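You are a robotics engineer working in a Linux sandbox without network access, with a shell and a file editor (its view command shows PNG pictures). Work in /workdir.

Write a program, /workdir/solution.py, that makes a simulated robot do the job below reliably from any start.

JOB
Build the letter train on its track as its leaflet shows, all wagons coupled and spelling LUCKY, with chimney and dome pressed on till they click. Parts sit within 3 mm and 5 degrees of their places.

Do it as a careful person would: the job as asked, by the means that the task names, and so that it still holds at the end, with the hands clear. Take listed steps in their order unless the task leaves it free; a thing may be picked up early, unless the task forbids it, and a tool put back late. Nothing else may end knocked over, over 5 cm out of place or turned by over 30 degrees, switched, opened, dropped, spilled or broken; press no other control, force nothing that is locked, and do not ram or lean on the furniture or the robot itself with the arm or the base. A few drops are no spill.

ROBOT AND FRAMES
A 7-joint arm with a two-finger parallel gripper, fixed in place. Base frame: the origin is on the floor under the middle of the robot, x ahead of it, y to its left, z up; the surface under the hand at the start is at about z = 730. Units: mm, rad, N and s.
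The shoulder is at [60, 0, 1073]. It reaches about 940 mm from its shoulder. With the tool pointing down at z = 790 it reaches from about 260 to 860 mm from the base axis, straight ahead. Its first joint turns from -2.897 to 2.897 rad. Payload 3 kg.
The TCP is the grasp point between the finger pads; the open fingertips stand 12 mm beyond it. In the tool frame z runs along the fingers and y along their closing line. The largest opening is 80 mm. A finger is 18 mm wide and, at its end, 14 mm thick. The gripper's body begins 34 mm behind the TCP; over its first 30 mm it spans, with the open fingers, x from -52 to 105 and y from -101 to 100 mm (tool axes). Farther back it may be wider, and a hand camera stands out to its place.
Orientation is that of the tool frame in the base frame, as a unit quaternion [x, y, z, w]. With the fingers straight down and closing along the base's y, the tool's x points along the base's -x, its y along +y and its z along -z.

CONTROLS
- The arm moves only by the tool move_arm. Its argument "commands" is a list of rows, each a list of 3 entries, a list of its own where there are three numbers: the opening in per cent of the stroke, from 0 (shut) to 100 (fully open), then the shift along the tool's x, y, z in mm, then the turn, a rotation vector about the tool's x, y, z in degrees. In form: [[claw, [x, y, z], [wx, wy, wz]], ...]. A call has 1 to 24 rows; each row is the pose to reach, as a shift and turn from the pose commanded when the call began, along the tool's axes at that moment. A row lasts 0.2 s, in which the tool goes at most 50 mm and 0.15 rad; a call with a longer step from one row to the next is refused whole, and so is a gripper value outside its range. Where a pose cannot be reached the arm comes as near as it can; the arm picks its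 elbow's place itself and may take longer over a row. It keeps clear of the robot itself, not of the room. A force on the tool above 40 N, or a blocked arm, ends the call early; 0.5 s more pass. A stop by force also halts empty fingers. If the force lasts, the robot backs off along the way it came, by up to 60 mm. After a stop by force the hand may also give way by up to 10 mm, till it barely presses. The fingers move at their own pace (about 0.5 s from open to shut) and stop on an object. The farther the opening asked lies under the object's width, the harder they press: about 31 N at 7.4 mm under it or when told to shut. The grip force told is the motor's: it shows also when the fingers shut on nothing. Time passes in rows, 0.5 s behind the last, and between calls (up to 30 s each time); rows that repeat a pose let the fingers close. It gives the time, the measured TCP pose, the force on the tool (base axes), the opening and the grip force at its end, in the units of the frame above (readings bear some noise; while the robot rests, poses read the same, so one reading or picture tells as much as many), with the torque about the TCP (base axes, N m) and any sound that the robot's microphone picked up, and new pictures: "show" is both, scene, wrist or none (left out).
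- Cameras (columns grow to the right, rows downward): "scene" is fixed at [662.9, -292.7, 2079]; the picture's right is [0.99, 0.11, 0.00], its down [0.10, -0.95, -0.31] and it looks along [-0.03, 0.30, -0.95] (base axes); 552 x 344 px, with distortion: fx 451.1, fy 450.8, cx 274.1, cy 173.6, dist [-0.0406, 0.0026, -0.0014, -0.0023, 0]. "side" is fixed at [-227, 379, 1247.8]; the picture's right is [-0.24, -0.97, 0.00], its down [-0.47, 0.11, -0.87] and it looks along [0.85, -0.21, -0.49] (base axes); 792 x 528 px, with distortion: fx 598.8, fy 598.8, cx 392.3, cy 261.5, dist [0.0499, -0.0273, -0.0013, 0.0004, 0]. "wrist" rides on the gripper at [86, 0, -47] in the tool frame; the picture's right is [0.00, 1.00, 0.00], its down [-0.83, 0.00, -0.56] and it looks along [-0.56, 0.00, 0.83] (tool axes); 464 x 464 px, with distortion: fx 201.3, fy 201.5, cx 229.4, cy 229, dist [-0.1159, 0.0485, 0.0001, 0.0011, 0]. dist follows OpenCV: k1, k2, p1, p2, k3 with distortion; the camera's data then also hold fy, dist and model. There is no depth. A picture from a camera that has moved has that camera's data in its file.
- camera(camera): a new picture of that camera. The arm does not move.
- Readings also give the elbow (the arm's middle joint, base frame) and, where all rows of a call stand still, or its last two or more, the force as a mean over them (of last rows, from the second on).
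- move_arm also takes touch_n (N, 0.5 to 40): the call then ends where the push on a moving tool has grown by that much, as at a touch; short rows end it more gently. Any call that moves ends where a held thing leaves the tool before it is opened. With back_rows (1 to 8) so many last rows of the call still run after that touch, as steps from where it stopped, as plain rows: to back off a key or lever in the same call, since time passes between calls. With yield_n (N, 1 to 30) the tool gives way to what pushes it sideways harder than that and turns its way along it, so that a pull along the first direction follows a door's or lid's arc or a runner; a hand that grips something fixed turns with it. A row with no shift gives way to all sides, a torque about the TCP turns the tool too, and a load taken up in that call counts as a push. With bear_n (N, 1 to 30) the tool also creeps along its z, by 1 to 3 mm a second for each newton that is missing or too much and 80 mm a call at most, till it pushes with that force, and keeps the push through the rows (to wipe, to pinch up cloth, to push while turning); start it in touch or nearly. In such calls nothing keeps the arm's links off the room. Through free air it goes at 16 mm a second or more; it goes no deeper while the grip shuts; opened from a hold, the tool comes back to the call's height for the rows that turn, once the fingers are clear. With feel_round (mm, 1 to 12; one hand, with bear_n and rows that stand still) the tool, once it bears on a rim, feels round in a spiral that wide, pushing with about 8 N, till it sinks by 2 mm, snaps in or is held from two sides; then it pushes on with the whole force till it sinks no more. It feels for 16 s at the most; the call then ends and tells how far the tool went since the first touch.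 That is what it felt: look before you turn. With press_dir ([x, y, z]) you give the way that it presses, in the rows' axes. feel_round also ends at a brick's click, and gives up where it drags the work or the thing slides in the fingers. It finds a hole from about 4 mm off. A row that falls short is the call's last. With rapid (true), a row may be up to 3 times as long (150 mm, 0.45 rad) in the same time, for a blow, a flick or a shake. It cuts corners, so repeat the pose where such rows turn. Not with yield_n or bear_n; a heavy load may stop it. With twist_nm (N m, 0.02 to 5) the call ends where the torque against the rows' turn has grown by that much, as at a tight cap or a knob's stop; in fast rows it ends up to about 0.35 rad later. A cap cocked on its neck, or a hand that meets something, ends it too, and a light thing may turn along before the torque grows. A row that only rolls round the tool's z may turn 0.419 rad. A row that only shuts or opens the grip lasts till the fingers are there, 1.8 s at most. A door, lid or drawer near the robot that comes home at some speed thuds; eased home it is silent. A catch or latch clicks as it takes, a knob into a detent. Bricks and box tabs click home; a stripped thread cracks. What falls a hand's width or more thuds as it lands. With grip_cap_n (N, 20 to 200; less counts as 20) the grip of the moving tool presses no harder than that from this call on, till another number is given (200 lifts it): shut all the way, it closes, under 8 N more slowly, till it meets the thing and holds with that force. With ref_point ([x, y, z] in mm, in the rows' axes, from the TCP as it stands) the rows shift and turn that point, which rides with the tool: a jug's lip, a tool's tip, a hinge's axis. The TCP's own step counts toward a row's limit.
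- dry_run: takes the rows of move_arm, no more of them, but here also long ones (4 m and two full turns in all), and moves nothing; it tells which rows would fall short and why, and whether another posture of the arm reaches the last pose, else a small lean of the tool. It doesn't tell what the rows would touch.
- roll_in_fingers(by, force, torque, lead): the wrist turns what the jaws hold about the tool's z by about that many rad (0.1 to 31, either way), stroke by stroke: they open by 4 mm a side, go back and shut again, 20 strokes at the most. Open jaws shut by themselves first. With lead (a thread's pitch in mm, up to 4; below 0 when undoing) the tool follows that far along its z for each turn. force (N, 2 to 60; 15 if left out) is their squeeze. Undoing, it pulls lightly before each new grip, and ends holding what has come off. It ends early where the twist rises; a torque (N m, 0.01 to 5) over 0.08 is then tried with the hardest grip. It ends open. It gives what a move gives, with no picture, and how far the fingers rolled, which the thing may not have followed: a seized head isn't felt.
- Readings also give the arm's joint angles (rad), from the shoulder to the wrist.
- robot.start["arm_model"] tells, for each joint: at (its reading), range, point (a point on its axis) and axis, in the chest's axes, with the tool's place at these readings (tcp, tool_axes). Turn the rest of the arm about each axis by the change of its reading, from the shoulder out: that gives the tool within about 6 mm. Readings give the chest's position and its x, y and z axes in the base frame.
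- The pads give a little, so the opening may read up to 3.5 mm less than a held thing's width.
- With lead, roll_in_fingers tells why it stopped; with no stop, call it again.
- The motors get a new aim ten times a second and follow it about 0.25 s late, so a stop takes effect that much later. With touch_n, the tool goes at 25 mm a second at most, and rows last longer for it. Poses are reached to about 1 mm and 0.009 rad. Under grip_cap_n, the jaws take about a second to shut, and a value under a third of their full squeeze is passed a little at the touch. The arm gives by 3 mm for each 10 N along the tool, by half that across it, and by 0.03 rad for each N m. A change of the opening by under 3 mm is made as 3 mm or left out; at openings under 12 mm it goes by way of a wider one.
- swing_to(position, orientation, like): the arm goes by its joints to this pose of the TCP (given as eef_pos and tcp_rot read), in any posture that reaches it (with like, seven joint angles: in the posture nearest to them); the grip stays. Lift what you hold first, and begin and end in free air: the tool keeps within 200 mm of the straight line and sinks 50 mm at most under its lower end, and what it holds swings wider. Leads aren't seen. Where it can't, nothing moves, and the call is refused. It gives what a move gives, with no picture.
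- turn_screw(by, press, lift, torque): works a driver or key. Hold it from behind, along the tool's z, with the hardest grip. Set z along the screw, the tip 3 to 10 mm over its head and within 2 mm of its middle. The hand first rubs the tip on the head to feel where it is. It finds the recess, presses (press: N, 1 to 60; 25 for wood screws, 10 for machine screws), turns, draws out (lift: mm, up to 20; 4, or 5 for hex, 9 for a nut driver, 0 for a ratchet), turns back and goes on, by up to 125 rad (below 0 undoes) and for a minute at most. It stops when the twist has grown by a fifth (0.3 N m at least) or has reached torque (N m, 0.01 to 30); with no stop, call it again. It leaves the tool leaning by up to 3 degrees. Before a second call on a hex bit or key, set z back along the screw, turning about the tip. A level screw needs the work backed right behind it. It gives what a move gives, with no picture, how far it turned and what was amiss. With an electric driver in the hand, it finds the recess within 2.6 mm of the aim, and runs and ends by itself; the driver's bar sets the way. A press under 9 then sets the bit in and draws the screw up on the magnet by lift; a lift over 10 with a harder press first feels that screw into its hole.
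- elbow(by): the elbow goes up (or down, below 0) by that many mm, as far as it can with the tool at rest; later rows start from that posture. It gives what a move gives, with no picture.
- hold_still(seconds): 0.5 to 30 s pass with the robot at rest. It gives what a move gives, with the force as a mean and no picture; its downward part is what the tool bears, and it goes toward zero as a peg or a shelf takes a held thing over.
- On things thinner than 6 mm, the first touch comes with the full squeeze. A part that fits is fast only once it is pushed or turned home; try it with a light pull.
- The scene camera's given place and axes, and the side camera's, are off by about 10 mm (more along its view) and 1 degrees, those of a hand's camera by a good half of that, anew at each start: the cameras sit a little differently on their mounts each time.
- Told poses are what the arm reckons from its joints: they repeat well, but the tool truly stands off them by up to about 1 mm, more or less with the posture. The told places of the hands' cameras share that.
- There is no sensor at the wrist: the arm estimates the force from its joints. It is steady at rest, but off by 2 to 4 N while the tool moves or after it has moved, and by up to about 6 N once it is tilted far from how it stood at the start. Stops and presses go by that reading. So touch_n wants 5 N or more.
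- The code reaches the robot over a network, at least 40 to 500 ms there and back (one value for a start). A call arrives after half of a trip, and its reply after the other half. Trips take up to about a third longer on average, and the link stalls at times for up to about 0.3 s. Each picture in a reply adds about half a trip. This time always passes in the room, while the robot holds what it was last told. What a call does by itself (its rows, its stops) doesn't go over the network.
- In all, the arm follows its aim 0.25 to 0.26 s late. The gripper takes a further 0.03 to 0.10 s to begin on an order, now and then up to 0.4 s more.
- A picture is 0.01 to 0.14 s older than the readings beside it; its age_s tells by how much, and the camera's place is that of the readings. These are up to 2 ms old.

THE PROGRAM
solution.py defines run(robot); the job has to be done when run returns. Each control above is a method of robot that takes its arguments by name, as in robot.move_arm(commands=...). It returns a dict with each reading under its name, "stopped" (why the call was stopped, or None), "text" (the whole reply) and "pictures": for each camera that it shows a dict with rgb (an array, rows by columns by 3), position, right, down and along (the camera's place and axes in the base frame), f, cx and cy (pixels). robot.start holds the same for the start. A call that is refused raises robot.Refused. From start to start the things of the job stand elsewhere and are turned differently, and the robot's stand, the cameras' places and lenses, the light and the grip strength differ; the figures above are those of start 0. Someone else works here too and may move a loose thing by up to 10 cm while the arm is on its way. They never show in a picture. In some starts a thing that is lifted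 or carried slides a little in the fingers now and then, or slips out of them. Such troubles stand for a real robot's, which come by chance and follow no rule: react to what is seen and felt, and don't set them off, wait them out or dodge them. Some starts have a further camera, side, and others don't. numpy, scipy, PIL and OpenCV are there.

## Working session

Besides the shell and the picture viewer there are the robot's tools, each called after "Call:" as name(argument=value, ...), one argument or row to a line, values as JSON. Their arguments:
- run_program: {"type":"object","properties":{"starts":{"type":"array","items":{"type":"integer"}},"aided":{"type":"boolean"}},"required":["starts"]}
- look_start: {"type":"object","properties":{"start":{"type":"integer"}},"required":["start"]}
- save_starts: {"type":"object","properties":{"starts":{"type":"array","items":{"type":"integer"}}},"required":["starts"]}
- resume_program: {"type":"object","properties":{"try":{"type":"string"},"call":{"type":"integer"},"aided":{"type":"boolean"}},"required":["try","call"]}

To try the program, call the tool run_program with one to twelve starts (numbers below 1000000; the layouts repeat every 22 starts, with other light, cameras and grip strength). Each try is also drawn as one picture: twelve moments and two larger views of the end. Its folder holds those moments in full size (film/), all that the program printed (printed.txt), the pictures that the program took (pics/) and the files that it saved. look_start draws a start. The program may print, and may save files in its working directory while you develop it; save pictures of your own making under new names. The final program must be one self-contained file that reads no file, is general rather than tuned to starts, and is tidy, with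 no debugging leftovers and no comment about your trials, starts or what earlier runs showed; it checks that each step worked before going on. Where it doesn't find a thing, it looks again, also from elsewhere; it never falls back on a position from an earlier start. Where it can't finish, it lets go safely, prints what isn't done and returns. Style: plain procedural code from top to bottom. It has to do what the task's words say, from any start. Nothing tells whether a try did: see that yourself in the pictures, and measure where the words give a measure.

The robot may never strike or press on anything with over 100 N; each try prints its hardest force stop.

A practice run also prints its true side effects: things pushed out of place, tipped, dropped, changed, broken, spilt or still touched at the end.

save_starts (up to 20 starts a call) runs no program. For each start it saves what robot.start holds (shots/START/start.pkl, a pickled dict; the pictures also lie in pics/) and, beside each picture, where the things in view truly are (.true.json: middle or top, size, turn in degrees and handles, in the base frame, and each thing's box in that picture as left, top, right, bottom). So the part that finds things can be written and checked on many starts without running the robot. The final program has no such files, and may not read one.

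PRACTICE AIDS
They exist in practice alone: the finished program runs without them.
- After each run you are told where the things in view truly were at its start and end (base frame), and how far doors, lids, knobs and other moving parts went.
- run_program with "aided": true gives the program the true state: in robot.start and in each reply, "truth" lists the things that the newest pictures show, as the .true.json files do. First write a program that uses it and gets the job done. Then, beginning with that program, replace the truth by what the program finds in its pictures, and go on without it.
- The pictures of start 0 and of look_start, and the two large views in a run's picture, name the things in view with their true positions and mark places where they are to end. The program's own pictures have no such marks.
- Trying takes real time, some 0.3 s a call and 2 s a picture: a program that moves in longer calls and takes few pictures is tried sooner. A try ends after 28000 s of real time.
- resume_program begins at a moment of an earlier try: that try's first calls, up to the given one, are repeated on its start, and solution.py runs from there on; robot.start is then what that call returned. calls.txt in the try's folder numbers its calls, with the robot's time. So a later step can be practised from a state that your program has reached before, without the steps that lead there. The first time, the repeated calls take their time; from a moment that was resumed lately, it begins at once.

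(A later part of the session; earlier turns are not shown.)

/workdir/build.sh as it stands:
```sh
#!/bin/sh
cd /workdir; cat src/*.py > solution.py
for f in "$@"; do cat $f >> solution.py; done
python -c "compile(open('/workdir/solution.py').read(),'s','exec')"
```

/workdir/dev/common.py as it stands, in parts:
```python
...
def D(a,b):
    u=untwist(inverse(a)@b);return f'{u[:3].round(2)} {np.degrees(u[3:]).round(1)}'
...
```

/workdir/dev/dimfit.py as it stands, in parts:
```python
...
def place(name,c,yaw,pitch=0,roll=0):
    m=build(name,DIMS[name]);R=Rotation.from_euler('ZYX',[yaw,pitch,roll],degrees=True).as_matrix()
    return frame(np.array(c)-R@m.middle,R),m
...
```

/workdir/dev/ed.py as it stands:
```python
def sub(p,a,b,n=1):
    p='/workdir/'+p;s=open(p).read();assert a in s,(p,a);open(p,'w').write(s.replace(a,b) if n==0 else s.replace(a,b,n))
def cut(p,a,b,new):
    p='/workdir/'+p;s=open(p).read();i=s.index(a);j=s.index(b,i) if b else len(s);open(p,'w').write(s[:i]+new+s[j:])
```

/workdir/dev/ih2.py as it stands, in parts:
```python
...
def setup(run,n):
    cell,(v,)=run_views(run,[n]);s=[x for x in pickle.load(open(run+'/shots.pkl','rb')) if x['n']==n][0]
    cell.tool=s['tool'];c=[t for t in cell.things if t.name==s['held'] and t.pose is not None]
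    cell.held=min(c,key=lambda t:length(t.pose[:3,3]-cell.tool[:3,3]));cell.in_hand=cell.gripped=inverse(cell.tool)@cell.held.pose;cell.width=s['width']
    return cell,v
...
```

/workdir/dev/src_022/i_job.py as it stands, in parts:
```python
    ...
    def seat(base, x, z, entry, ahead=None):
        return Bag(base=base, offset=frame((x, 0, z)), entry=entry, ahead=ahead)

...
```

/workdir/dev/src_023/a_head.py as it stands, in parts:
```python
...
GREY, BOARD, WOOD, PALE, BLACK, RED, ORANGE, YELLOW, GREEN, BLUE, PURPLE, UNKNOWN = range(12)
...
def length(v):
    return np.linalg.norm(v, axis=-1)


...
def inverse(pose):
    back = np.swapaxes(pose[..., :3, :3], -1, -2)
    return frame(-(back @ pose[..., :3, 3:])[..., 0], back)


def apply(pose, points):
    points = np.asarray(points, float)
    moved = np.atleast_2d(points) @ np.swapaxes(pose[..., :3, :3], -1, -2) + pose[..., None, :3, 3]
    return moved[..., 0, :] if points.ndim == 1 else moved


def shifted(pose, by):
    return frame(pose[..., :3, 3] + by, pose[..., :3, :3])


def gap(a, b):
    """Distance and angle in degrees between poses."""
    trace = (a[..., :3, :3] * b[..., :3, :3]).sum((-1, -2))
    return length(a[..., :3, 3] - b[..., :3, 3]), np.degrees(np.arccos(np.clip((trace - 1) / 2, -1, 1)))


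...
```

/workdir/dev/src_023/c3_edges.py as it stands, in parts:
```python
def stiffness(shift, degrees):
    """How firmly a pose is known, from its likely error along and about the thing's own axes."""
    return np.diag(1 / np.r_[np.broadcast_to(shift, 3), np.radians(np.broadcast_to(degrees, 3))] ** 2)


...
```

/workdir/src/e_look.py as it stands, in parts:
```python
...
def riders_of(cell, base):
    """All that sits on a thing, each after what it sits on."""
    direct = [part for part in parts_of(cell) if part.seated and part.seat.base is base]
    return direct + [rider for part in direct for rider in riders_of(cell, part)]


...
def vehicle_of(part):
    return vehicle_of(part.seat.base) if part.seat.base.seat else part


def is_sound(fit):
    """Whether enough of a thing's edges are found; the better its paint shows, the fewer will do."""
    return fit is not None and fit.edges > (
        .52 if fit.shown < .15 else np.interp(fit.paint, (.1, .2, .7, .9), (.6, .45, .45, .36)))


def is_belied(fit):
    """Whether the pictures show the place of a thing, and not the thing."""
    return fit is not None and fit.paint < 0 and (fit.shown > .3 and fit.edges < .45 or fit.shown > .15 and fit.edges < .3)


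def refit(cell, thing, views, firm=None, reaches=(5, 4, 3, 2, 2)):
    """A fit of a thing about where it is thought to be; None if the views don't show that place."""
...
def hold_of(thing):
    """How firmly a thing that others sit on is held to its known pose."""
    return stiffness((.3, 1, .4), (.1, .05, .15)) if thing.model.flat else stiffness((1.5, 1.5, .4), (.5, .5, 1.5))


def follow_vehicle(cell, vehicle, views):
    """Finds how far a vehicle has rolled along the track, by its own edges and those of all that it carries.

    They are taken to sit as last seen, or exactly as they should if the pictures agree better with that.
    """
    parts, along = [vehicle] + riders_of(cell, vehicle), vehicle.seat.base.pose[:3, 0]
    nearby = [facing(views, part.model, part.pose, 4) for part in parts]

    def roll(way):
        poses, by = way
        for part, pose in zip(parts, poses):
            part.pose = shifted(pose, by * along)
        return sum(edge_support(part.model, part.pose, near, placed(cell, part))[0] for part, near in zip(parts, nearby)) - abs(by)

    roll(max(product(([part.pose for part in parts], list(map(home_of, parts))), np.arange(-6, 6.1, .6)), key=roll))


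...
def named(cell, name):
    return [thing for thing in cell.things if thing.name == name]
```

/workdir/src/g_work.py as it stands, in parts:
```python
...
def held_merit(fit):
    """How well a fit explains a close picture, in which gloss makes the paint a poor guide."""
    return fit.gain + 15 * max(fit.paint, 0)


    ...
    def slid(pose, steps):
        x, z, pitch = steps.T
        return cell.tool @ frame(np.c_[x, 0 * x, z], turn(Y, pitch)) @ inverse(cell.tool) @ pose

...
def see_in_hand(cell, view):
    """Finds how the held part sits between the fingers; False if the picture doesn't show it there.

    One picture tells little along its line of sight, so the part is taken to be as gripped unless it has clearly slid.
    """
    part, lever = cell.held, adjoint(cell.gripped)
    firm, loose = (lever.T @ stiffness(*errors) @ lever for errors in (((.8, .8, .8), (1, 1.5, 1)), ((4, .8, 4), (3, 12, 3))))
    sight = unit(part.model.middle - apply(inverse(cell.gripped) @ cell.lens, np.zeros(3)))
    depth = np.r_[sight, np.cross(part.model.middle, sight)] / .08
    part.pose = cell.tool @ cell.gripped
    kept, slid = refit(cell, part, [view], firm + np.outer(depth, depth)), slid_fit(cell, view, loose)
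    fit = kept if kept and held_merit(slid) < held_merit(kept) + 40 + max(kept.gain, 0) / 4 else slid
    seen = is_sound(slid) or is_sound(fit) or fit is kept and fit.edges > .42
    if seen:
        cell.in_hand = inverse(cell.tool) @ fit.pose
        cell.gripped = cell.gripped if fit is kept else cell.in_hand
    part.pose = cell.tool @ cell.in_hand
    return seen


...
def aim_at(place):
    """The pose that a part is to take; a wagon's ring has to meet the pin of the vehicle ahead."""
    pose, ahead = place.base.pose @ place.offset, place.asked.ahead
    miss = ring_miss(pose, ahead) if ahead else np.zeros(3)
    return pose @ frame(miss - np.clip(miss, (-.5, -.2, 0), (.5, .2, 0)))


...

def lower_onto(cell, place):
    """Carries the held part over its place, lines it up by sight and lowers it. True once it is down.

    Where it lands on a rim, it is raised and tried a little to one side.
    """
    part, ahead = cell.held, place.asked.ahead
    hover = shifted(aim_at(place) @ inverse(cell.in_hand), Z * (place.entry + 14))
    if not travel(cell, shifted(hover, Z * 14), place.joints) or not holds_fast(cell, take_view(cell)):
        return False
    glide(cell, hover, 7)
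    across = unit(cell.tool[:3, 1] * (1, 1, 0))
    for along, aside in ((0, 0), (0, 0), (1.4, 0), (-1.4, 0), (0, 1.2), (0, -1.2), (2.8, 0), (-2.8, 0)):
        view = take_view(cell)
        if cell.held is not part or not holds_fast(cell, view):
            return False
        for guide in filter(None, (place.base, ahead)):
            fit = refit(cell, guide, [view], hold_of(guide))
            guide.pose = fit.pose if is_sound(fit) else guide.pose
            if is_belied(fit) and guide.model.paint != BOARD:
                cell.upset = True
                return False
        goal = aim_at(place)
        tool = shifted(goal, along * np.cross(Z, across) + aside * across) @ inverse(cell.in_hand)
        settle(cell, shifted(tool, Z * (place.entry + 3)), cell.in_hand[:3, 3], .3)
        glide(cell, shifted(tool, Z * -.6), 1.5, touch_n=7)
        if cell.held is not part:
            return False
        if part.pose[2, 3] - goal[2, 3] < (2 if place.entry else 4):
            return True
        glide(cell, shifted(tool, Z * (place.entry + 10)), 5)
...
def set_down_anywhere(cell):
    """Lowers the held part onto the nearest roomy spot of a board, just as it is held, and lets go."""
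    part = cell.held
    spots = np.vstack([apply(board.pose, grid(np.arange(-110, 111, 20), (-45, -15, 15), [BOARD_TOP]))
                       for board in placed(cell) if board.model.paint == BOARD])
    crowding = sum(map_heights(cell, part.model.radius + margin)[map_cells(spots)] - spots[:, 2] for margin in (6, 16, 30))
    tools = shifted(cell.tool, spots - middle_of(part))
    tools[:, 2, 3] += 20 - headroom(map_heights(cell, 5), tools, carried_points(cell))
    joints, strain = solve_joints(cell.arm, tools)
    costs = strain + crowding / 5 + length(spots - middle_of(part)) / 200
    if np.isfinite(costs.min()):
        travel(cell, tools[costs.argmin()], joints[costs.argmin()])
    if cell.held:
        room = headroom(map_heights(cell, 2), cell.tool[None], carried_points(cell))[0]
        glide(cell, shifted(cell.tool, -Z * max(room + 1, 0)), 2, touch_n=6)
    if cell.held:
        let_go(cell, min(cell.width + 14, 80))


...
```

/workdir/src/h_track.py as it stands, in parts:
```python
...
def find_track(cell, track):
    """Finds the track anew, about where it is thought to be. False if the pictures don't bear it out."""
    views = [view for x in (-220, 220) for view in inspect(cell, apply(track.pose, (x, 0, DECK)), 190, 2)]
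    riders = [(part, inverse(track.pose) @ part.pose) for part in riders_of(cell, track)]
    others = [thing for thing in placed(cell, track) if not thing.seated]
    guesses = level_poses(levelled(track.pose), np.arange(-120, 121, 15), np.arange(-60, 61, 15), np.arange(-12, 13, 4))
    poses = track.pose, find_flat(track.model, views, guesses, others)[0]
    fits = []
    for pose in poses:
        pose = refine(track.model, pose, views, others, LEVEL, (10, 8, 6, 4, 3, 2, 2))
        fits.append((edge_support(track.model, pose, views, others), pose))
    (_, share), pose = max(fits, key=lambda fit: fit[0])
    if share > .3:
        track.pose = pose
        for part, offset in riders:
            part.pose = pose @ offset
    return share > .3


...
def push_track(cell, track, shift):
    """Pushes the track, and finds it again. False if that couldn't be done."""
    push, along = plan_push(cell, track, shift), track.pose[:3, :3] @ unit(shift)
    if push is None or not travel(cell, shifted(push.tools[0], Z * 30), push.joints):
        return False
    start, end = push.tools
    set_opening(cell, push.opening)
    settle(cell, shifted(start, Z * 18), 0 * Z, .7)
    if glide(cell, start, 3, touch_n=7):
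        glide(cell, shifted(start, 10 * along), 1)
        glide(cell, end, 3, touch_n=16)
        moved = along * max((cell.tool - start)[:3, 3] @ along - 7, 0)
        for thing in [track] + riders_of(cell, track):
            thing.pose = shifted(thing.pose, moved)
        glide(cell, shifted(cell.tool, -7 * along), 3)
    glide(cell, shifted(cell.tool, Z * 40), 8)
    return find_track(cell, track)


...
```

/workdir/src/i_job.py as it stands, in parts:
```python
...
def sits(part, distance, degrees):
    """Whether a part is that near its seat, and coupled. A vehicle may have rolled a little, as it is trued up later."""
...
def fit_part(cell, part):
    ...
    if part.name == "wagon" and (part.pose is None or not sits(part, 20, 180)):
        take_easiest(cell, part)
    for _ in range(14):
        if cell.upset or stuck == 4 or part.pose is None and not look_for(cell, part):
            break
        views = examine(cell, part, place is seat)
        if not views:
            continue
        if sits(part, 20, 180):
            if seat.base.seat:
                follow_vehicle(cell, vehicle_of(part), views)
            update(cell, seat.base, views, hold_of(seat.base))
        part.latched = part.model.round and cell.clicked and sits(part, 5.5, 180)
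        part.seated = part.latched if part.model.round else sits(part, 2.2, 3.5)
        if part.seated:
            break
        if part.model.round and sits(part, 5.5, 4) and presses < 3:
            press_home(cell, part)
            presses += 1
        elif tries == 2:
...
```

```bash
cd /workdir && python - <<'E'
import sys;sys.path.insert(0,'dev')
from ed import *
sub('src/e_look.py','def follow_vehicle','''def shift_track(cell, track, pose):
    """Takes the track to lie in that pose, with all that stands on it."""
    change = pose @ inverse(track.pose)
    for thing in [track] + riders_of(cell, track):
        thing.pose = change @ thing.pose


def follow_track(cell, views):
    """Finds the track again if it has been shoved a little to one side."""
    track = named(cell, "track")[0]
    fit = refit(cell, track, views, hold_of(track))
    if fit and fit.edges < .65:
        shoved = refit(cell, track, views, stiffness((.5, 5, .3), (.06, .06, 2)), (14, 10, 8, 6, 4, 3, 2, 2))
        if shoved.edges > max(fit.edges + .15, .6):
            shift_track(cell, track, shoved.pose)


def follow_vehicle''')
sub('src/h_track.py','''    riders = [(part, inverse(track.pose) @ part.pose) for part in riders_of(cell, track)]
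''','')
sub('src/h_track.py','''        track.pose = pose
        for part, offset in riders:
            part.pose = pose @ offset
''','''        shift_track(cell, track, pose)
''')
sub('src/h_track.py','''        moved = along * max((cell.tool - start)[:3, 3] @ along - 7, 0)
        for thing in [track] + riders_of(cell, track):
            thing.pose = shifted(thing.pose, moved)
''','''        shift_track(cell, track, shifted(track.pose, along * max((cell.tool - start)[:3, 3] @ along - 7, 0)))
''')
sub('src/g_work.py','''    fit = kept if kept and held_merit(slid) < held_merit(kept) + 40 + max(kept.gain, 0) / 4 else slid
''','''    fit = slid
    if kept:
        change = apply(inverse(kept.pose) @ slid.pose, part.model.middle) - part.model.middle
        just_deeper = length(np.cross(change, sight)) < 1.2 and length(change) < 5 and gap(kept.pose, slid.pose)[1] < 4
        if just_deeper or held_merit(slid) < held_merit(kept) + 40 + max(kept.gain, 0) / 4:
            fit = kept
''')
sub('src/g_work.py','def lower_onto','''def see_place(cell, place, view):
    """Corrects the poses of what a part is to sit on and couple to. False if one of them isn't there."""
    if place.base.model.paint != BOARD:
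        follow_track(cell, [view])
    for guide in filter(None, (place.base, place.asked.ahead)):
        fit = refit(cell, guide, [view], hold_of(guide))
        if guide.seat and fit and fit.shown > .3 and not is_sound(fit):
            follow_vehicle(cell, vehicle_of(guide), [view])
            fit = refit(cell, guide, [view], hold_of(guide))
        if is_sound(fit):
            guide.pose = fit.pose
        elif is_belied(fit) and guide.model.paint != BOARD:
            return False
    return True


def lower_onto''')
cut('src/g_work.py','        for guide in filter(None, (place.base, ahead)):','        goal = aim_at(place)','''        if not see_place(cell, place, view):
            break
''')
sub('src/g_work.py','    part, ahead = cell.held, place.asked.ahead\n','    part = cell.held\n')
sub('src/i_job.py','''        if sits(part, 20, 180):
            if seat.base.seat:
''','''        if sits(part, 20, 180):
            follow_track(cell, views)
            if seat.base.seat:
''')
E
sed -n '/^def lower_onto/,/^def draw_up/p' src/g_work.py
cd dev && cat > ih5.py <<'E'
from ih2 import *
for a in '027_start129@232 023_start117@56 024_start17@80 026_start130@21 026_start135@78 026_start143@56 024_start124@42 026_start129@105 026_start134@93 026_start125@120 023_start121@77 024_start17@174'.split():
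    run,n=a.split('@');cell,v=setup('/workdir/runs/'+run,int(n));b=cell.in_hand;r=see_in_hand(cell,v);print(a,cell.held.name,r,D(inverse(b),inverse(cell.in_hand)))
E
python ih5.py
```

```text
def lower_onto(cell, place):
    """Carries the held part over its place, lines it up by sight and lowers it. True once it is down.

    Where it lands on a rim, it is raised and tried a little to one side.
    """
    part = cell.held
    hover = shifted(aim_at(place) @ inverse(cell.in_hand), Z * (place.entry + 14))
    if not travel(cell, shifted(hover, Z * 14), place.joints) or not holds_fast(cell, take_view(cell)):
        return False
    glide(cell, hover, 7)
    across = unit(cell.tool[:3, 1] * (1, 1, 0))
    for along, aside in ((0, 0), (0, 0), (1.4, 0), (-1.4, 0), (0, 1.2), (0, -1.2), (2.8, 0), (-2.8, 0)):
        view = take_view(cell)
        if cell.held is not part or not holds_fast(cell, view):
            return False
        if not see_place(cell, place, view):
            break
        goal = aim_at(place)
        tool = shifted(goal, along * np.cross(Z, across) + aside * across) @ inverse(cell.in_hand)
        settle(cell, shifted(tool, Z * (place.entry + 3)), cell.in_hand[:3, 3], .3)
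        glide(cell, shifted(tool, Z * -.6), 1.5, touch_n=7)
        if cell.held is not part:
            return False
        if part.pose[2, 3] - goal[2, 3] < (2 if place.entry else 4):
            return True
        glide(cell, shifted(tool, Z * (place.entry + 10)), 5)
    cell.upset |= place.asked is part.seat
    return False


def draw_up(cell):
027_start129@232 Y True [ 0.07 -0.09  0.17] [-0.2  0.9 -0.1]
023_start117@56 wagon True [-0.82  0.15 -1.24] [-0.5  0.4 -0.3]
024_start17@80 wagon True [-0.7   0.1  -2.82] [ 0.   0.2 -0.1]
026_start130@21 chassis True [-0.02  0.3  -2.41] [ 0.7 -0.3  0.1]
026_start135@78 wagon True [-0.64 -0.02 -0.86] [-0.4  0.9 -0.2]
026_start143@56 wagon True [-0.65 -0.17 -3.11] [-0.2  3.4  0. ]
024_start124@42 wagon True [0.1  0.23 0.41] [-0.  -6.9  0.3]
026_start129@105 cab True [  0.11  -0.53 -25.15] [ 0.  -0.4 -0.2]
026_start134@93 roof True [-0.1  -0.06 -0.33] [-0.2 -1.3 -0.3]
026_start125@120 dome True [0.08 0.09 0.24] [-0.   0.5  0. ]
023_start121@77 wagon True [-1.69 -0.3   0.12] [-0.2 10.3  0. ]
024_start17@174 C True [ 0.38  0.26 -0.89] [ 1.2 -2.2 -0.3]
```

```bash
cd /workdir && python - <<'E'
import sys;sys.path.insert(0,'dev')
from ed import *
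cut('src/g_work.py','    fit = slid\n    if kept:','    seen = is_sound(slid)','''    change = apply(inverse(part.pose) @ slid.pose, part.model.middle) - part.model.middle
    just_deeper = length(np.cross(change, sight)) < 1.2 and length(change) < 5 and gap(part.pose, slid.pose)[1] < 4
    fit = kept if kept and (just_deeper or held_merit(slid) < held_merit(kept) + 40 + max(kept.gain, 0) / 4) else slid
''')
E
cd dev; sed -i 's/027_start129@232/027_start129@231 027_start129@232 027_start129@233/' ih5.py; python ih5.py; cd ..; ./build.sh dev/z_dev.py
```

```text
Traceback (most recent call last):
  File "/workdir/dev/ih5.py", line 3, in <module>
    run,n=a.split('@');cell,v=setup('/workdir/runs/'+run,int(n));b=cell.in_hand;r=see_in_hand(cell,v);print(a,cell.held.name,r,D(inverse(b),inverse(cell.in_hand)))
                              ~~~~~^^^^^^^^^^^^^^^^^^^^^^^^^^^^^
  File "/workdir/dev/ih2.py", line 12, in setup
    cell.held=min(c,key=lambda t:length(t.pose[:3,3]-cell.tool[:3,3]));cell.in_hand=cell.gripped=inverse(cell.tool)@cell.held.pose;cell.width=s['width']
              ~~~^^^^^^^^^^^^^^^^^^^^^^^^^^^^^^^^^^^^^^^^^^^^^^^^^^^^^
ValueError: min() iterable argument is empty
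```

```bash
cd /workdir/dev; sed -i 's/027_start129@231 //' ih5.py; python ih5.py
```

```text
027_start129@232 Y True [ 0.07 -0.09  0.17] [-0.2  0.9 -0.1]
027_start129@233 Y True [-0.11 -0.37 -0.18] [ 0.3 -0.3 -0.1]
023_start117@56 wagon True [ 0.58  0.07 -3.1 ] [ 0.1 -0.3  0. ]
024_start17@80 wagon True [-0.7   0.1  -2.82] [ 0.   0.2 -0.1]
026_start130@21 chassis True [-0.02  0.3  -2.41] [ 0.7 -0.3  0.1]
026_start135@78 wagon True [ 0.52 -0.08 -3.21] [0.  3.4 0.1]
026_start143@56 wagon True [-0.65 -0.17 -3.11] [-0.2  3.4  0. ]
024_start124@42 wagon True [0.1  0.23 0.41] [-0.  -6.9  0.3]
026_start129@105 cab True [  0.11  -0.53 -25.15] [ 0.  -0.4 -0.2]
026_start134@93 roof True [-0.1  -0.06 -0.33] [-0.2 -1.3 -0.3]
026_start125@120 dome True [0.08 0.09 0.24] [-0.   0.5  0. ]
023_start121@77 wagon True [-1.69 -0.3   0.12] [-0.2 10.3  0. ]
024_start17@174 C True [ 0.38  0.26 -0.89] [ 1.2 -2.2 -0.3]
```

Call:
run_program(
  starts=[220,224,225,227,229,230,231,232,233,235,237,241],
)

```text
start 220: the program ran to its end; ended at 1459 s after 672 calls; force stops 0; side effects: none; picture: runs/028_start220/film.png
truly, at the start (base frame, mm): display track middle [670.0, 273.0, 753.0], turned -45.0 degrees; engine chassis middle [236.0, 323.0, 755.0], turned 170.0 degrees; engine boiler middle [357.0, 422.0, 765.0], turned -45.0 degrees; engine cab middle [429.0, 350.0, 768.0], turned -45.0 degrees; cab roof middle [492.0, 286.0, 749.0], turned -45.0 degrees; train wagon middle [535.0, 65.0, 761.0], turned 20.0 degrees; red letter middle [720.0, 27.0, 768.0], turned -42.0 degrees; train wagon middle [603.0, 10.0, 761.0], turned 48.0 degrees; orange letter middle [943.0, -62.0, 761.0], turned 32.0 degrees; train wagon middle [658.0, -40.0, 761.0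], turned 48.0 degrees; yellow letter middle [895.0, -2.0, 761.0], turned 4.0 degrees; train wagon middle [714.0, -91.0, 761.0], turned 48.0 degrees; green letter middle [616.0, 122.0, 768.0], turned -42.0 degrees; train wagon middle [767.0, -171.0, 761.0], turned 31.0 degrees; purple letter middle [668.0, 75.0, 768.0], turned -42.0 degrees; engine chimney middle [272.0, 415.0, 756.0], turned 165.0 degrees
truly, at the end (base frame, mm): display track middle [670.0, 273.0, 753.0], turned -45.0 degrees; engine chassis middle [546.0, 396.0, 762.0], turned -44.0 degrees; engine boiler middle [526.0, 415.0, 794.0], turned -45.0 degrees; engine cab middle [563.0, 378.0, 797.0], turned -45.0 degrees; cab roof middle [564.0, 378.0, 830.0], turned -45.0 degrees; train wagon middle [821.0, 124.0, 762.0], turned -45.0 degrees; red letter middle [610.0, 333.0, 797.0], turned -44.0 degrees; train wagon middle [768.0, 177.0, 762.0], turned -44.0 degrees; orange letter middle [663.0, 280.0, 797.0], turned 135.0 degrees; train wagon middle [715.0, 230.0, 762.0], turned -45.0 degrees; yellow letter middle [716.0, 229.0, 797.0], turned -45.0 degrees; train wagon middle [662.0, 281.0, 762.0], turned -45.0 degrees; green letter middle [769.0, 176.0, 797.0], turned -44.0 degrees; train wagon middle [609.0, 334.0, 762.0], turned -44.0 degrees; purple letter middle [822.0, 124.0, 797.0], turned -45.0 degrees; engine chimney middle [514.0, 427.0, 829.0], turned 120.0 degrees
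The train is built.

start 224: the program ran to its end; ended at 1971 s after 938 calls; force stops 0; side effects: none; picture: runs/028_start224/film.png
truly, at the start (base frame, mm): display track middle [256.0, 714.0, 753.0], turned 2.0 degrees; engine chassis middle [-9.0, 500.0, 761.0], turned -4.0 degrees; engine boiler middle [-31.0, 597.0, 765.0], turned -4.0 degrees; engine cab middle [70.0, 590.0, 768.0], turned -4.0 degrees; cab roof middle [160.0, 585.0, 749.0], turned -4.0 degrees; train wagon middle [289.0, 493.0, 752.0], turned 10.0 degrees; red letter middle [485.0, 595.0, 768.0], turned 0.0 degrees; train wagon middle [410.0, 504.0, 761.0], turned 90.0 degrees; orange letter middle [567.0, 688.0, 761.0], turned -84.0 degrees; train wagon middle [485.0, 504.0, 761.0], turned 90.0 degrees; yellow letter middle [638.0, 681.0, 761.0], turned 88.0 degrees; train wagon middle [566.0, 441.0, 754.0], turned -84.0 degrees; green letter middle [345.0, 595.0, 768.0], turned 0.0 degrees; train wagon middle [679.0, 504.0, 752.0], turned 95.0 degrees; purple letter middle [415.0, 595.0, 768.0], turned 0.0 degrees; engine chimney middle [185.0, 476.0, 756.0], turned -147.0 degrees
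truly, at the end (base frame, mm): display track middle [256.0, 714.0, 753.0], turned 2.0 degrees; engine chassis middle [82.0, 709.0, 762.0], turned 1.0 degrees; engine boiler middle [54.0, 709.0, 794.0], turned 1.0 degrees; engine cab middle [106.0, 710.0, 797.0], turned 1.0 degrees; cab roof middle [107.0, 710.0, 830.0], turned -179.0 degrees; train wagon middle [393.0, 718.0, 762.0], turned 2.0 degrees; red letter middle [173.0, 712.0, 797.0], turned 3.0 degrees; train wagon middle [171.0, 712.0, 762.0], turned 3.0 degrees; orange letter middle [247.0, 714.0, 797.0], turned 1.0 degrees; train wagon middle [245.0, 714.0, 762.0], turned 1.0 degrees; yellow letter middle [321.0, 716.0, 797.0], turned 2.0 degrees; train wagon middle [319.0, 716.0, 762.0], turned 2.0 degrees; green letter middle [395.0, 718.0, 797.0], turned 2.0 degrees; train wagon middle [467.0, 721.0, 762.0], turned 2.0 degrees; purple letter middle [468.0, 720.0, 797.0], turned -178.0 degrees; engine chimney middle [38.0, 708.0, 829.0], turned 159.0 degrees
The train is built.

start 225: the program ran to its end; ended at 2443 s after 1066 calls; force stops 0; side effects: none; picture: runs/028_start225/film.png
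truly, at the start (base frame, mm): display track middle [262.0, 735.0, 753.0], turned -1.0 degrees; engine chassis middle [-85.0, 471.0, 761.0], turned -135.0 degrees; engine boiler middle [-76.0, 574.0, 765.0], turned 6.0 degrees; engine cab middle [25.0, 585.0, 768.0], turned 6.0 degrees; cab roof middle [115.0, 595.0, 749.0], turned 6.0 degrees; train wagon middle [319.0, 484.0, 761.0], turned -70.0 degrees; red letter middle [485.0, 595.0, 768.0], turned 0.0 degrees; train wagon middle [410.0, 504.0, 761.0], turned 90.0 degrees; orange letter middle [609.0, 682.0, 761.0], turned -153.0 degrees; train wagon middle [485.0, 504.0, 761.0], turned 90.0 degrees; yellow letter middle [555.0, 595.0, 768.0], turned 0.0 degrees; train wagon middle [564.0, 462.0, 761.0], turned -125.0 degrees; green letter middle [345.0, 595.0, 768.0], turned 0.0 degrees; train wagon middle [667.0, 518.0, 761.0], turned -129.0 degrees; purple letter middle [415.0, 595.0, 768.0], turned 0.0 degrees; engine chimney middle [136.0, 437.0, 744.0], turned -40.0 degrees
truly, at the end (base frame, mm): display track middle [259.0, 732.0, 753.0], turned -1.0 degrees; engine chassis middle [85.0, 737.0, 762.0], turned -2.0 degrees; engine boiler middle [57.0, 738.0, 794.0], turned -2.0 degrees; engine cab middle [109.0, 736.0, 797.0], turned -2.0 degrees; cab roof middle [109.0, 736.0, 830.0], turned -2.0 degrees; train wagon middle [396.0, 729.0, 762.0], turned -2.0 degrees; red letter middle [175.0, 733.0, 797.0], turned -1.0 degrees; train wagon middle [247.0, 732.0, 762.0], turned -1.0 degrees; orange letter middle [248.0, 732.0, 797.0], turned -1.0 degrees; train wagon middle [321.0, 731.0, 762.0], turned 0.0 degrees; yellow letter middle [322.0, 731.0, 797.0], turned 0.0 degrees; train wagon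 middle [174.0, 733.0, 762.0], turned -1.0 degrees; green letter middle [398.0, 729.0, 797.0], turned -2.0 degrees; train wagon middle [469.0, 727.0, 762.0], turned -1.0 degrees; purple letter middle [470.0, 728.0, 797.0], turned 179.0 degrees; engine chimney middle [40.0, 738.0, 829.0], turned 136.0 degrees
The train is built.

start 227: the program ran to its end; ended at 1506 s after 693 calls; force stops 0; side effects: none; picture: runs/028_start227/film.png
truly, at the start (base frame, mm): display track middle [225.0, 720.0, 753.0], turned 0.0 degrees; engine chassis middle [-54.0, 451.0, 761.0], turned -108.0 degrees; engine boiler middle [-88.0, 579.0, 765.0], turned 1.0 degrees; engine cab middle [13.0, 582.0, 768.0], turned 1.0 degrees; cab roof middle [208.0, 561.0, 740.0], turned -89.0 degrees; train wagon middle [285.0, 504.0, 761.0], turned 90.0 degrees; red letter middle [435.0, 595.0, 768.0], turned 0.0 degrees; train wagon middle [370.0, 442.0, 752.0], turned 102.0 degrees; orange letter middle [548.0, 430.0, 761.0], turned -153.0 degrees; train wagon middle [460.0, 540.0, 761.0], turned 167.0 degrees; yellow letter middle [552.0, 687.0, 761.0], turned 44.0 degrees; train wagon middle [669.0, 582.0, 744.0], turned -92.0 degrees; green letter middle [295.0, 595.0, 768.0], turned 0.0 degrees; train wagon middle [646.0, 443.0, 747.0], turned 157.0 degrees; purple letter middle [365.0, 595.0, 768.0], turned 0.0 degrees; engine chimney middle [127.0, 644.0, 746.0], turned 98.0 degrees
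truly, at the end (base frame, mm): display track middle [225.0, 720.0, 753.0], turned 0.0 degrees; engine chassis middle [50.0, 721.0, 762.0], turned 0.0 degrees; engine boiler middle [22.0, 721.0, 794.0], turned 0.0 degrees; engine cab middle [75.0, 721.0, 797.0], turned 0.0 degrees; cab roof middle [75.0, 721.0, 830.0], turned 179.0 degrees; train wagon middle [215.0, 721.0, 762.0], turned 0.0 degrees; red letter middle [141.0, 721.0, 797.0], turned 0.0 degrees; train wagon middle [362.0, 721.0, 762.0], turned 0.0 degrees; orange letter middle [216.0, 720.0, 797.0], turned -180.0 degrees; train wagon middle [140.0, 721.0, 762.0], turned 0.0 degrees; yellow letter middle [289.0, 721.0, 797.0], turned 0.0 degrees; train wagon middle [436.0, 721.0, 762.0], turned 0.0 degrees; green letter middle [364.0, 721.0, 797.0], turned 0.0 degrees; train wagon middle [288.0, 721.0, 762.0], turned 0.0 degrees; purple letter middle [437.0, 721.0, 797.0], turned -180.0 degrees; engine chimney middle [6.0, 721.0, 829.0], turned -152.0 degrees
The train is built.

start 229: the program ran to its end; ended at 1863 s after 853 calls; force stops 0; side effects: none; picture: runs/028_start229/film.png
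truly, at the start (base frame, mm): display track middle [688.0, 258.0, 753.0], turned -45.0 degrees; engine chassis middle [432.0, 204.0, 761.0], turned -173.0 degrees; engine boiler middle [395.0, 376.0, 765.0], turned -45.0 degrees; engine cab middle [467.0, 304.0, 768.0], turned -45.0 degrees; cab roof middle [603.0, 195.0, 742.0], turned -68.0 degrees; train wagon middle [590.0, 81.0, 761.0], turned -82.0 degrees; red letter middle [764.0, 7.0, 768.0], turned -45.0 degrees; train wagon middle [646.0, -4.0, 761.0], turned 45.0 degrees; orange letter middle [919.0, 0.0, 738.0], turned -60.0 degrees; train wagon middle [699.0, -58.0, 761.0], turned 45.0 degrees; yellow letter middle [935.0, -151.0, 761.0], turned -92.0 degrees; train wagon middle [732.0, -135.0, 761.0], turned -130.0 degrees; green letter middle [665.0, 106.0, 768.0], turned -45.0 degrees; train wagon middle [889.0, -202.0, 744.0], turned 135.0 degrees; purple letter middle [714.0, 57.0, 768.0], turned -45.0 degrees; engine chimney middle [229.0, 362.0, 739.0], turned -56.0 degrees
truly, at the end (base frame, mm): display track middle [688.0, 258.0, 753.0], turned -45.0 degrees; engine chassis middle [566.0, 380.0, 762.0], turned -45.0 degrees; engine boiler middle [546.0, 400.0, 794.0], turned -45.0 degrees; engine cab middle [583.0, 363.0, 797.0], turned -45.0 degrees; cab roof middle [584.0, 363.0, 830.0], turned 135.0 degrees; train wagon middle [786.0, 162.0, 762.0], turned -44.0 degrees; red letter middle [629.0, 317.0, 797.0], turned -44.0 degrees; train wagon middle [628.0, 318.0, 762.0], turned -45.0 degrees; orange letter middle [682.0, 265.0, 797.0], turned -45.0 degrees; train wagon middle [733.0, 214.0, 762.0], turned -45.0 degrees; yellow letter middle [735.0, 213.0, 797.0], turned -45.0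 degrees; train wagon middle [681.0, 266.0, 762.0], turned -45.0 degrees; green letter middle [787.0, 161.0, 797.0], turned -44.0 degrees; train wagon middle [839.0, 109.0, 762.0], turned -45.0 degrees; purple letter middle [840.0, 108.0, 797.0], turned 135.0 degrees; engine chimney middle [534.0, 412.0, 829.0], turned -33.0 degrees
The train is built.

start 230: the program ran to its end; ended at 1397 s after 684 calls; force stops 0; side effects: none; picture: runs/028_start230/film.png
truly, at the start (base frame, mm): display track middle [652.0, 316.0, 753.0], turned -47.0 degrees; engine chassis middle [207.0, 419.0, 761.0], turned 165.0 degrees; engine boiler middle [299.0, 455.0, 765.0], turned -44.0 degrees; engine cab middle [372.0, 384.0, 768.0], turned -44.0 degrees; cab roof middle [436.0, 321.0, 749.0], turned -44.0 degrees; train wagon middle [490.0, 162.0, 751.0], turned -80.0 degrees; red letter middle [693.0, 78.0, 768.0], turned -45.0 degrees; train wagon middle [548.0, 40.0, 761.0], turned -149.0 degrees; orange letter middle [751.0, -178.0, 761.0], turned -79.0 degrees; train wagon middle [628.0, 13.0, 761.0], turned 45.0 degrees; yellow letter middle [855.0, -95.0, 738.0], turned -106.0 degrees; train wagon middle [727.0, -37.0, 761.0], turned -142.0 degrees; green letter middle [594.0, 177.0, 768.0], turned -45.0 degrees; train wagon middle [871.0, 15.0, 745.0], turned 41.0 degrees; purple letter middle [623.0, 252.0, 749.0], turned -44.0 degrees; engine chimney middle [294.0, 377.0, 756.0], turned 151.0 degrees
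truly, at the end (base frame, mm): display track middle [652.0, 316.0, 753.0], turned -47.0 degrees; engine chassis middle [533.0, 442.0, 762.0], turned -47.0 degrees; engine boiler middle [514.0, 463.0, 794.0], turned -47.0 degrees; engine cab middle [549.0, 424.0, 797.0], turned 133.0 degrees; cab roof middle [549.0, 424.0, 830.0], turned -47.0 degrees; train wagon middle [797.0, 163.0, 762.0], turned -47.0 degrees; red letter middle [595.0, 377.0, 797.0], turned -46.0 degrees; train wagon middle [695.0, 270.0, 762.0], turned -48.0 degrees; orange letter middle [646.0, 324.0, 797.0], turned -47.0 degrees; train wagon middle [645.0, 325.0, 762.0], turned -47.0 degrees; yellow letter middle [696.0, 269.0, 797.0], turned -48.0 degrees; train wagon middle [594.0, 378.0, 762.0], turned -46.0 degrees; green letter middle [747.0, 216.0, 797.0], turned -46.0 degrees; train wagon middle [746.0, 217.0, 762.0], turned -46.0 degrees; purple letter middle [798.0, 162.0, 797.0], turned -47.0 degrees; engine chimney middle [503.0, 476.0, 829.0], turned 92.0 degrees
The train is built.

start 231: the program ran to its end; ended at 1078 s after 514 calls; force stops 0; side effects: none; picture: runs/028_start231/film.png
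truly, at the start (base frame, mm): display track middle [726.0, 428.0, 753.0], turned -42.0 degrees; engine chassis middle [432.0, 444.0, 761.0], turned 125.0 degrees; engine boiler middle [425.0, 562.0, 765.0], turned -45.0 degrees; engine cab middle [497.0, 490.0, 768.0], turned -45.0 degrees; cab roof middle [579.0, 318.0, 742.0], turned 78.0 degrees; train wagon middle [630.0, 243.0, 761.0], turned 72.0 degrees; red letter middle [799.0, 184.0, 768.0], turned -45.0 degrees; train wagon middle [657.0, 146.0, 761.0], turned -143.0 degrees; orange letter middle [857.0, -74.0, 761.0], turned -130.0 degrees; train wagon middle [734.0, 119.0, 761.0], turned 45.0 degrees; yellow letter middle [849.0, 134.0, 768.0], turned -45.0 degrees; train wagon middle [948.0, 121.0, 751.0], turned -117.0 degrees; green letter middle [700.0, 283.0, 768.0], turned -45.0 degrees; train wagon middle [757.0, 18.0, 753.0], turned 148.0 degrees; purple letter middle [750.0, 233.0, 768.0], turned -45.0 degrees; engine chimney middle [358.0, 389.0, 739.0], turned -129.0 degrees
truly, at the end (base frame, mm): display track middle [727.0, 429.0, 753.0], turned -42.0 degrees; engine chassis middle [596.0, 547.0, 762.0], turned -42.0 degrees; engine boiler middle [425.0, 562.0, 765.0], turned -45.0 degrees; engine cab middle [497.0, 490.0, 768.0], turned -45.0 degrees; cab roof middle [579.0, 318.0, 742.0], turned 78.0 degrees; train wagon middle [717.0, 437.0, 762.0], turned -42.0 degrees; red letter middle [799.0, 184.0, 768.0], turned -45.0 degrees; train wagon middle [772.0, 388.0, 762.0], turned -43.0 degrees; orange letter middle [857.0, -74.0, 761.0], turned -130.0 degrees; train wagon middle [663.0, 487.0, 762.0], turned -42.0 degrees; yellow letter middle [327.0, 498.0, 755.0], turned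 45.0 degrees; train wagon middle [960.0, 128.0, 746.0], turned -135.0 degrees; green letter middle [700.0, 283.0, 768.0], turned -45.0 degrees; train wagon middle [826.0, 338.0, 762.0], turned -43.0 degrees; purple letter middle [750.0, 233.0, 768.0], turned -45.0 degrees; engine chimney middle [358.0, 389.0, 739.0], turned -129.0 degrees
Not done: cab, L, boiler, K, wagon, Y, C, dome, U, roof, chimney

start 232: the program ran to its end; ended at 1499 s after 707 calls; force stops 0; side effects: none; picture: runs/028_start232/film.png
truly, at the start (base frame, mm): display track middle [582.0, 386.0, 753.0], turned -43.0 degrees; engine chassis middle [211.0, 332.0, 752.0], turned -55.0 degrees; engine boiler middle [289.0, 482.0, 765.0], turned -45.0 degrees; engine cab middle [361.0, 410.0, 768.0], turned -45.0 degrees; cab roof middle [509.0, 306.0, 740.0], turned 155.0 degrees; train wagon middle [439.0, 179.0, 753.0], turned 96.0 degrees; red letter middle [658.0, 113.0, 768.0], turned -45.0 degrees; train wagon middle [540.0, 102.0, 761.0], turned 45.0 degrees; orange letter middle [841.0, -3.0, 761.0], turned -143.0 degrees; train wagon middle [604.0, 12.0, 761.0], turned -172.0 degrees; yellow letter middle [807.0, 78.0, 761.0], turned 79.0 degrees; train wagon middle [796.0, -84.0, 744.0], turned -155.0 degrees; green letter middle [559.0, 212.0, 768.0], turned -45.0 degrees; train wagon middle [699.0, -57.0, 761.0], turned 45.0 degrees; purple letter middle [677.0, 202.0, 748.0], turned -53.0 degrees; engine chimney middle [270.0, 445.0, 756.0], turned 46.0 degrees
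truly, at the end (base frame, mm): display track middle [582.0, 386.0, 753.0], turned -43.0 degrees; engine chassis middle [455.0, 504.0, 762.0], turned -43.0 degrees; engine boiler middle [434.0, 523.0, 794.0], turned -42.0 degrees; engine cab middle [473.0, 488.0, 797.0], turned 137.0 degrees; cab roof middle [473.0, 488.0, 830.0], turned -43.0 degrees; train wagon middle [737.0, 243.0, 762.0], turned -43.0 degrees; red letter middle [521.0, 443.0, 797.0], turned -43.0 degrees; train wagon middle [682.0, 293.0, 762.0], turned -43.0 degrees; orange letter middle [575.0, 392.0, 797.0], turned 137.0 degrees; train wagon middle [574.0, 393.0, 762.0], turned -43.0 degrees; yellow letter middle [629.0, 342.0, 797.0], turned -43.0 degrees; train wagon middle [628.0, 343.0, 762.0], turned -43.0 degrees; green letter middle [684.0, 292.0, 797.0], turned -43.0 degrees; train wagon middle [520.0, 444.0, 762.0], turned -43.0 degrees; purple letter middle [738.0, 242.0, 797.0], turned -43.0 degrees; engine chimney middle [422.0, 534.0, 829.0], turned 151.0 degrees
The train is built.

start 233: the program ran to its end; ended at 2109 s after 856 calls; force stops 0; side effects: none; picture: runs/028_start233/film.png
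truly, at the start (base frame, mm): display track middle [744.0, 358.0, 753.0], turned -43.0 degrees; engine chassis middle [383.0, 369.0, 761.0], turned 43.0 degrees; engine boiler middle [425.0, 485.0, 765.0], turned -42.0 degrees; engine cab middle [501.0, 417.0, 768.0], turned -42.0 degrees; cab roof middle [568.0, 358.0, 749.0], turned -42.0 degrees; train wagon middle [584.0, 159.0, 761.0], turned -9.0 degrees; red letter middle [799.0, 113.0, 768.0], turned -45.0 degrees; train wagon middle [681.0, 102.0, 761.0], turned 45.0 degrees; orange letter middle [898.0, 14.0, 768.0], turned -45.0 degrees; train wagon middle [734.0, 49.0, 761.0], turned 45.0 degrees; yellow letter middle [949.0, 93.0, 761.0], turned -77.0 degrees; train wagon middle [798.0, -93.0, 752.0], turned 136.0 degrees; green letter middle [700.0, 212.0, 768.0], turned -45.0 degrees; train wagon middle [932.0, -73.0, 744.0], turned 26.0 degrees; purple letter middle [762.0, 254.0, 749.0], turned -43.0 degrees; engine chimney middle [456.0, 543.0, 744.0], turned 89.0 degrees
truly, at the end (base frame, mm): display track middle [739.0, 357.0, 753.0], turned -44.0 degrees; engine chassis middle [614.0, 478.0, 762.0], turned -44.0 degrees; engine boiler middle [594.0, 498.0, 794.0], turned -44.0 degrees; engine cab middle [631.0, 461.0, 797.0], turned -44.0 degrees; cab roof middle [631.0, 462.0, 830.0], turned -44.0 degrees; train wagon middle [678.0, 416.0, 762.0], turned -43.0 degrees; red letter middle [679.0, 415.0, 797.0], turned -43.0 degrees; train wagon middle [785.0, 315.0, 762.0], turned -43.0 degrees; orange letter middle [732.0, 365.0, 797.0], turned -43.0 degrees; train wagon middle [731.0, 366.0, 762.0], turned -43.0 degrees; yellow letter middle [786.0, 314.0, 797.0], turned -43.0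 degrees; train wagon middle [839.0, 263.0, 762.0], turned -44.0 degrees; green letter middle [840.0, 262.0, 797.0], turned -44.0 degrees; train wagon middle [892.0, 213.0, 762.0], turned -44.0 degrees; purple letter middle [893.0, 212.0, 797.0], turned -44.0 degrees; engine chimney middle [582.0, 510.0, 829.0], turned 135.0 degrees
The train is built.

start 235: the program ran to its end; ended at 1239 s after 617 calls; force stops 0; side effects: none; picture: runs/028_start235/film.png
truly, at the start (base frame, mm): display track middle [595.0, 351.0, 753.0], turned -48.0 degrees; engine chassis middle [223.0, 370.0, 761.0], turned 38.0 degrees; engine boiler middle [249.0, 480.0, 765.0], turned -45.0 degrees; engine cab middle [320.0, 408.0, 768.0], turned -45.0 degrees; cab roof middle [384.0, 344.0, 749.0], turned -45.0 degrees; train wagon middle [490.0, 178.0, 761.0], turned -41.0 degrees; red letter middle [658.0, 113.0, 768.0], turned -45.0 degrees; train wagon middle [498.0, 65.0, 754.0], turned -126.0 degrees; orange letter middle [825.0, -51.0, 761.0], turned -100.0 degrees; train wagon middle [593.0, 49.0, 761.0], turned 45.0 degrees; yellow letter middle [930.0, 45.0, 761.0], turned -112.0 degrees; train wagon middle [646.0, -4.0, 761.0], turned 45.0 degrees; green letter middle [559.0, 212.0, 768.0], turned -45.0 degrees; train wagon middle [699.0, -57.0, 761.0], turned 45.0 degrees; purple letter middle [608.0, 163.0, 768.0], turned -45.0 degrees; engine chimney middle [168.0, 394.0, 756.0], turned -131.0 degrees
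truly, at the end (base frame, mm): display track middle [595.0, 351.0, 753.0], turned -48.0 degrees; engine chassis middle [478.0, 480.0, 762.0], turned -47.0 degrees; engine boiler middle [458.0, 501.0, 794.0], turned -47.0 degrees; engine cab middle [494.0, 462.0, 797.0], turned 133.0 degrees; cab roof middle [494.0, 462.0, 830.0], turned -46.0 degrees; train wagon middle [688.0, 250.0, 762.0], turned -48.0 degrees; red letter middle [540.0, 413.0, 797.0], turned -48.0 degrees; train wagon middle [737.0, 195.0, 762.0], turned -48.0 degrees; orange letter middle [589.0, 359.0, 797.0], turned -48.0 degrees; train wagon middle [588.0, 360.0, 762.0], turned -48.0 degrees; yellow letter middle [639.0, 305.0, 797.0], turned -48.0 degrees; train wagon middle [638.0, 306.0, 762.0], turned -48.0 degrees; green letter middle [689.0, 250.0, 797.0], turned -48.0 degrees; train wagon middle [539.0, 415.0, 762.0], turned -48.0 degrees; purple letter middle [739.0, 194.0, 797.0], turned -48.0 degrees; engine chimney middle [447.0, 513.0, 829.0], turned 94.0 degrees
The train is built.

start 237: the program ran to its end; ended at 1974 s after 860 calls; force stops 0; side effects: none; picture: runs/028_start237/film.png
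truly, at the start (base frame, mm): display track middle [312.0, 742.0, 753.0], turned 180.0 degrees; engine chassis middle [-5.0, 492.0, 761.0], turned 61.0 degrees; engine boiler middle [-93.0, 604.0, 765.0], turned 0.0 degrees; engine cab middle [8.0, 604.0, 768.0], turned 0.0 degrees; cab roof middle [98.0, 603.0, 749.0], turned 0.0 degrees; train wagon middle [250.0, 478.0, 761.0], turned -133.0 degrees; red letter middle [435.0, 595.0, 768.0], turned 0.0 degrees; train wagon middle [360.0, 504.0, 761.0], turned 90.0 degrees; orange letter middle [663.0, 472.0, 761.0], turned -76.0 degrees; train wagon middle [435.0, 504.0, 761.0], turned 90.0 degrees; yellow letter middle [665.0, 641.0, 761.0], turned -42.0 degrees; train wagon middle [510.0, 504.0, 761.0], turned 90.0 degrees; green letter middle [295.0, 595.0, 768.0], turned 0.0 degrees; train wagon middle [577.0, 537.0, 761.0], turned 80.0 degrees; purple letter middle [365.0, 595.0, 768.0], turned 0.0 degrees; engine chimney middle [124.0, 486.0, 756.0], turned -143.0 degrees
truly, at the end (base frame, mm): display track middle [307.0, 737.0, 753.0], turned 179.0 degrees; engine chassis middle [479.0, 735.0, 762.0], turned 179.0 degrees; engine boiler middle [507.0, 734.0, 794.0], turned 179.0 degrees; engine cab middle [455.0, 735.0, 797.0], turned -1.0 degrees; cab roof middle [455.0, 735.0, 830.0], turned -1.0 degrees; train wagon middle [244.0, 739.0, 762.0], turned 179.0 degrees; red letter middle [390.0, 736.0, 797.0], turned -179.0 degrees; train wagon middle [95.0, 741.0, 762.0], turned 179.0 degrees; orange letter middle [316.0, 738.0, 797.0], turned -2.0 degrees; train wagon middle [391.0, 736.0, 762.0], turned -180.0 degrees; yellow letter middle [242.0, 739.0, 797.0], turned 179.0 degrees; train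 wagon middle [169.0, 740.0, 762.0], turned 180.0 degrees; green letter middle [167.0, 740.0, 797.0], turned 180.0 degrees; train wagon middle [317.0, 737.0, 762.0], turned 178.0 degrees; purple letter middle [94.0, 742.0, 797.0], turned -1.0 degrees; engine chimney middle [524.0, 734.0, 829.0], turned -65.0 degrees
The train is built.

start 241: the program ran to its end; ended at 1395 s after 710 calls; force stops 0; side effects: none; picture: runs/028_start241/film.png
truly, at the start (base frame, mm): display track middle [589.0, 460.0, 753.0], turned -49.0 degrees; engine chassis middle [181.0, 480.0, 755.0], turned -95.0 degrees; engine boiler middle [326.0, 526.0, 765.0], turned -47.0 degrees; engine cab middle [396.0, 452.0, 768.0], turned -47.0 degrees; cab roof middle [481.0, 262.0, 740.0], turned 121.0 degrees; train wagon middle [517.0, 200.0, 761.0], turned 52.0 degrees; red letter middle [693.0, 148.0, 768.0], turned -45.0 degrees; train wagon middle [575.0, 137.0, 761.0], turned 45.0 degrees; orange letter middle [825.0, 144.0, 761.0], turned 4.0 degrees; train wagon middle [599.0, 33.0, 753.0], turned -32.0 degrees; yellow letter middle [742.0, 99.0, 768.0], turned -45.0 degrees; train wagon middle [718.0, -88.0, 753.0], turned -133.0 degrees; green letter middle [655.0, 291.0, 750.0], turned 125.0 degrees; train wagon middle [885.0, 71.0, 744.0], turned 135.0 degrees; purple letter middle [643.0, 198.0, 768.0], turned -45.0 degrees; engine chimney middle [282.0, 422.0, 756.0], turned -169.0 degrees
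truly, at the end (base frame, mm): display track middle [589.0, 460.0, 753.0], turned -49.0 degrees; engine chassis middle [475.0, 590.0, 762.0], turned -49.0 degrees; engine boiler middle [456.0, 612.0, 794.0], turned -49.0 degrees; engine cab middle [491.0, 573.0, 797.0], turned -49.0 degrees; cab roof middle [491.0, 573.0, 830.0], turned 131.0 degrees; train wagon middle [582.0, 469.0, 762.0], turned -48.0 degrees; red letter middle [534.0, 523.0, 797.0], turned -49.0 degrees; train wagon middle [533.0, 524.0, 762.0], turned -49.0 degrees; orange letter middle [583.0, 468.0, 797.0], turned -49.0 degrees; train wagon middle [680.0, 357.0, 762.0], turned -49.0 degrees; yellow letter middle [632.0, 412.0, 797.0], turned -48.0 degrees; train wagon middle [631.0, 413.0, 762.0], turned -48.0 degrees; green letter middle [681.0, 356.0, 797.0], turned -49.0 degrees; train wagon middle [729.0, 302.0, 762.0], turned -49.0 degrees; purple letter middle [730.0, 301.0, 797.0], turned 131.0 degrees; engine chimney middle [445.0, 624.0, 829.0], turned 175.0 degrees
The train is built.
```

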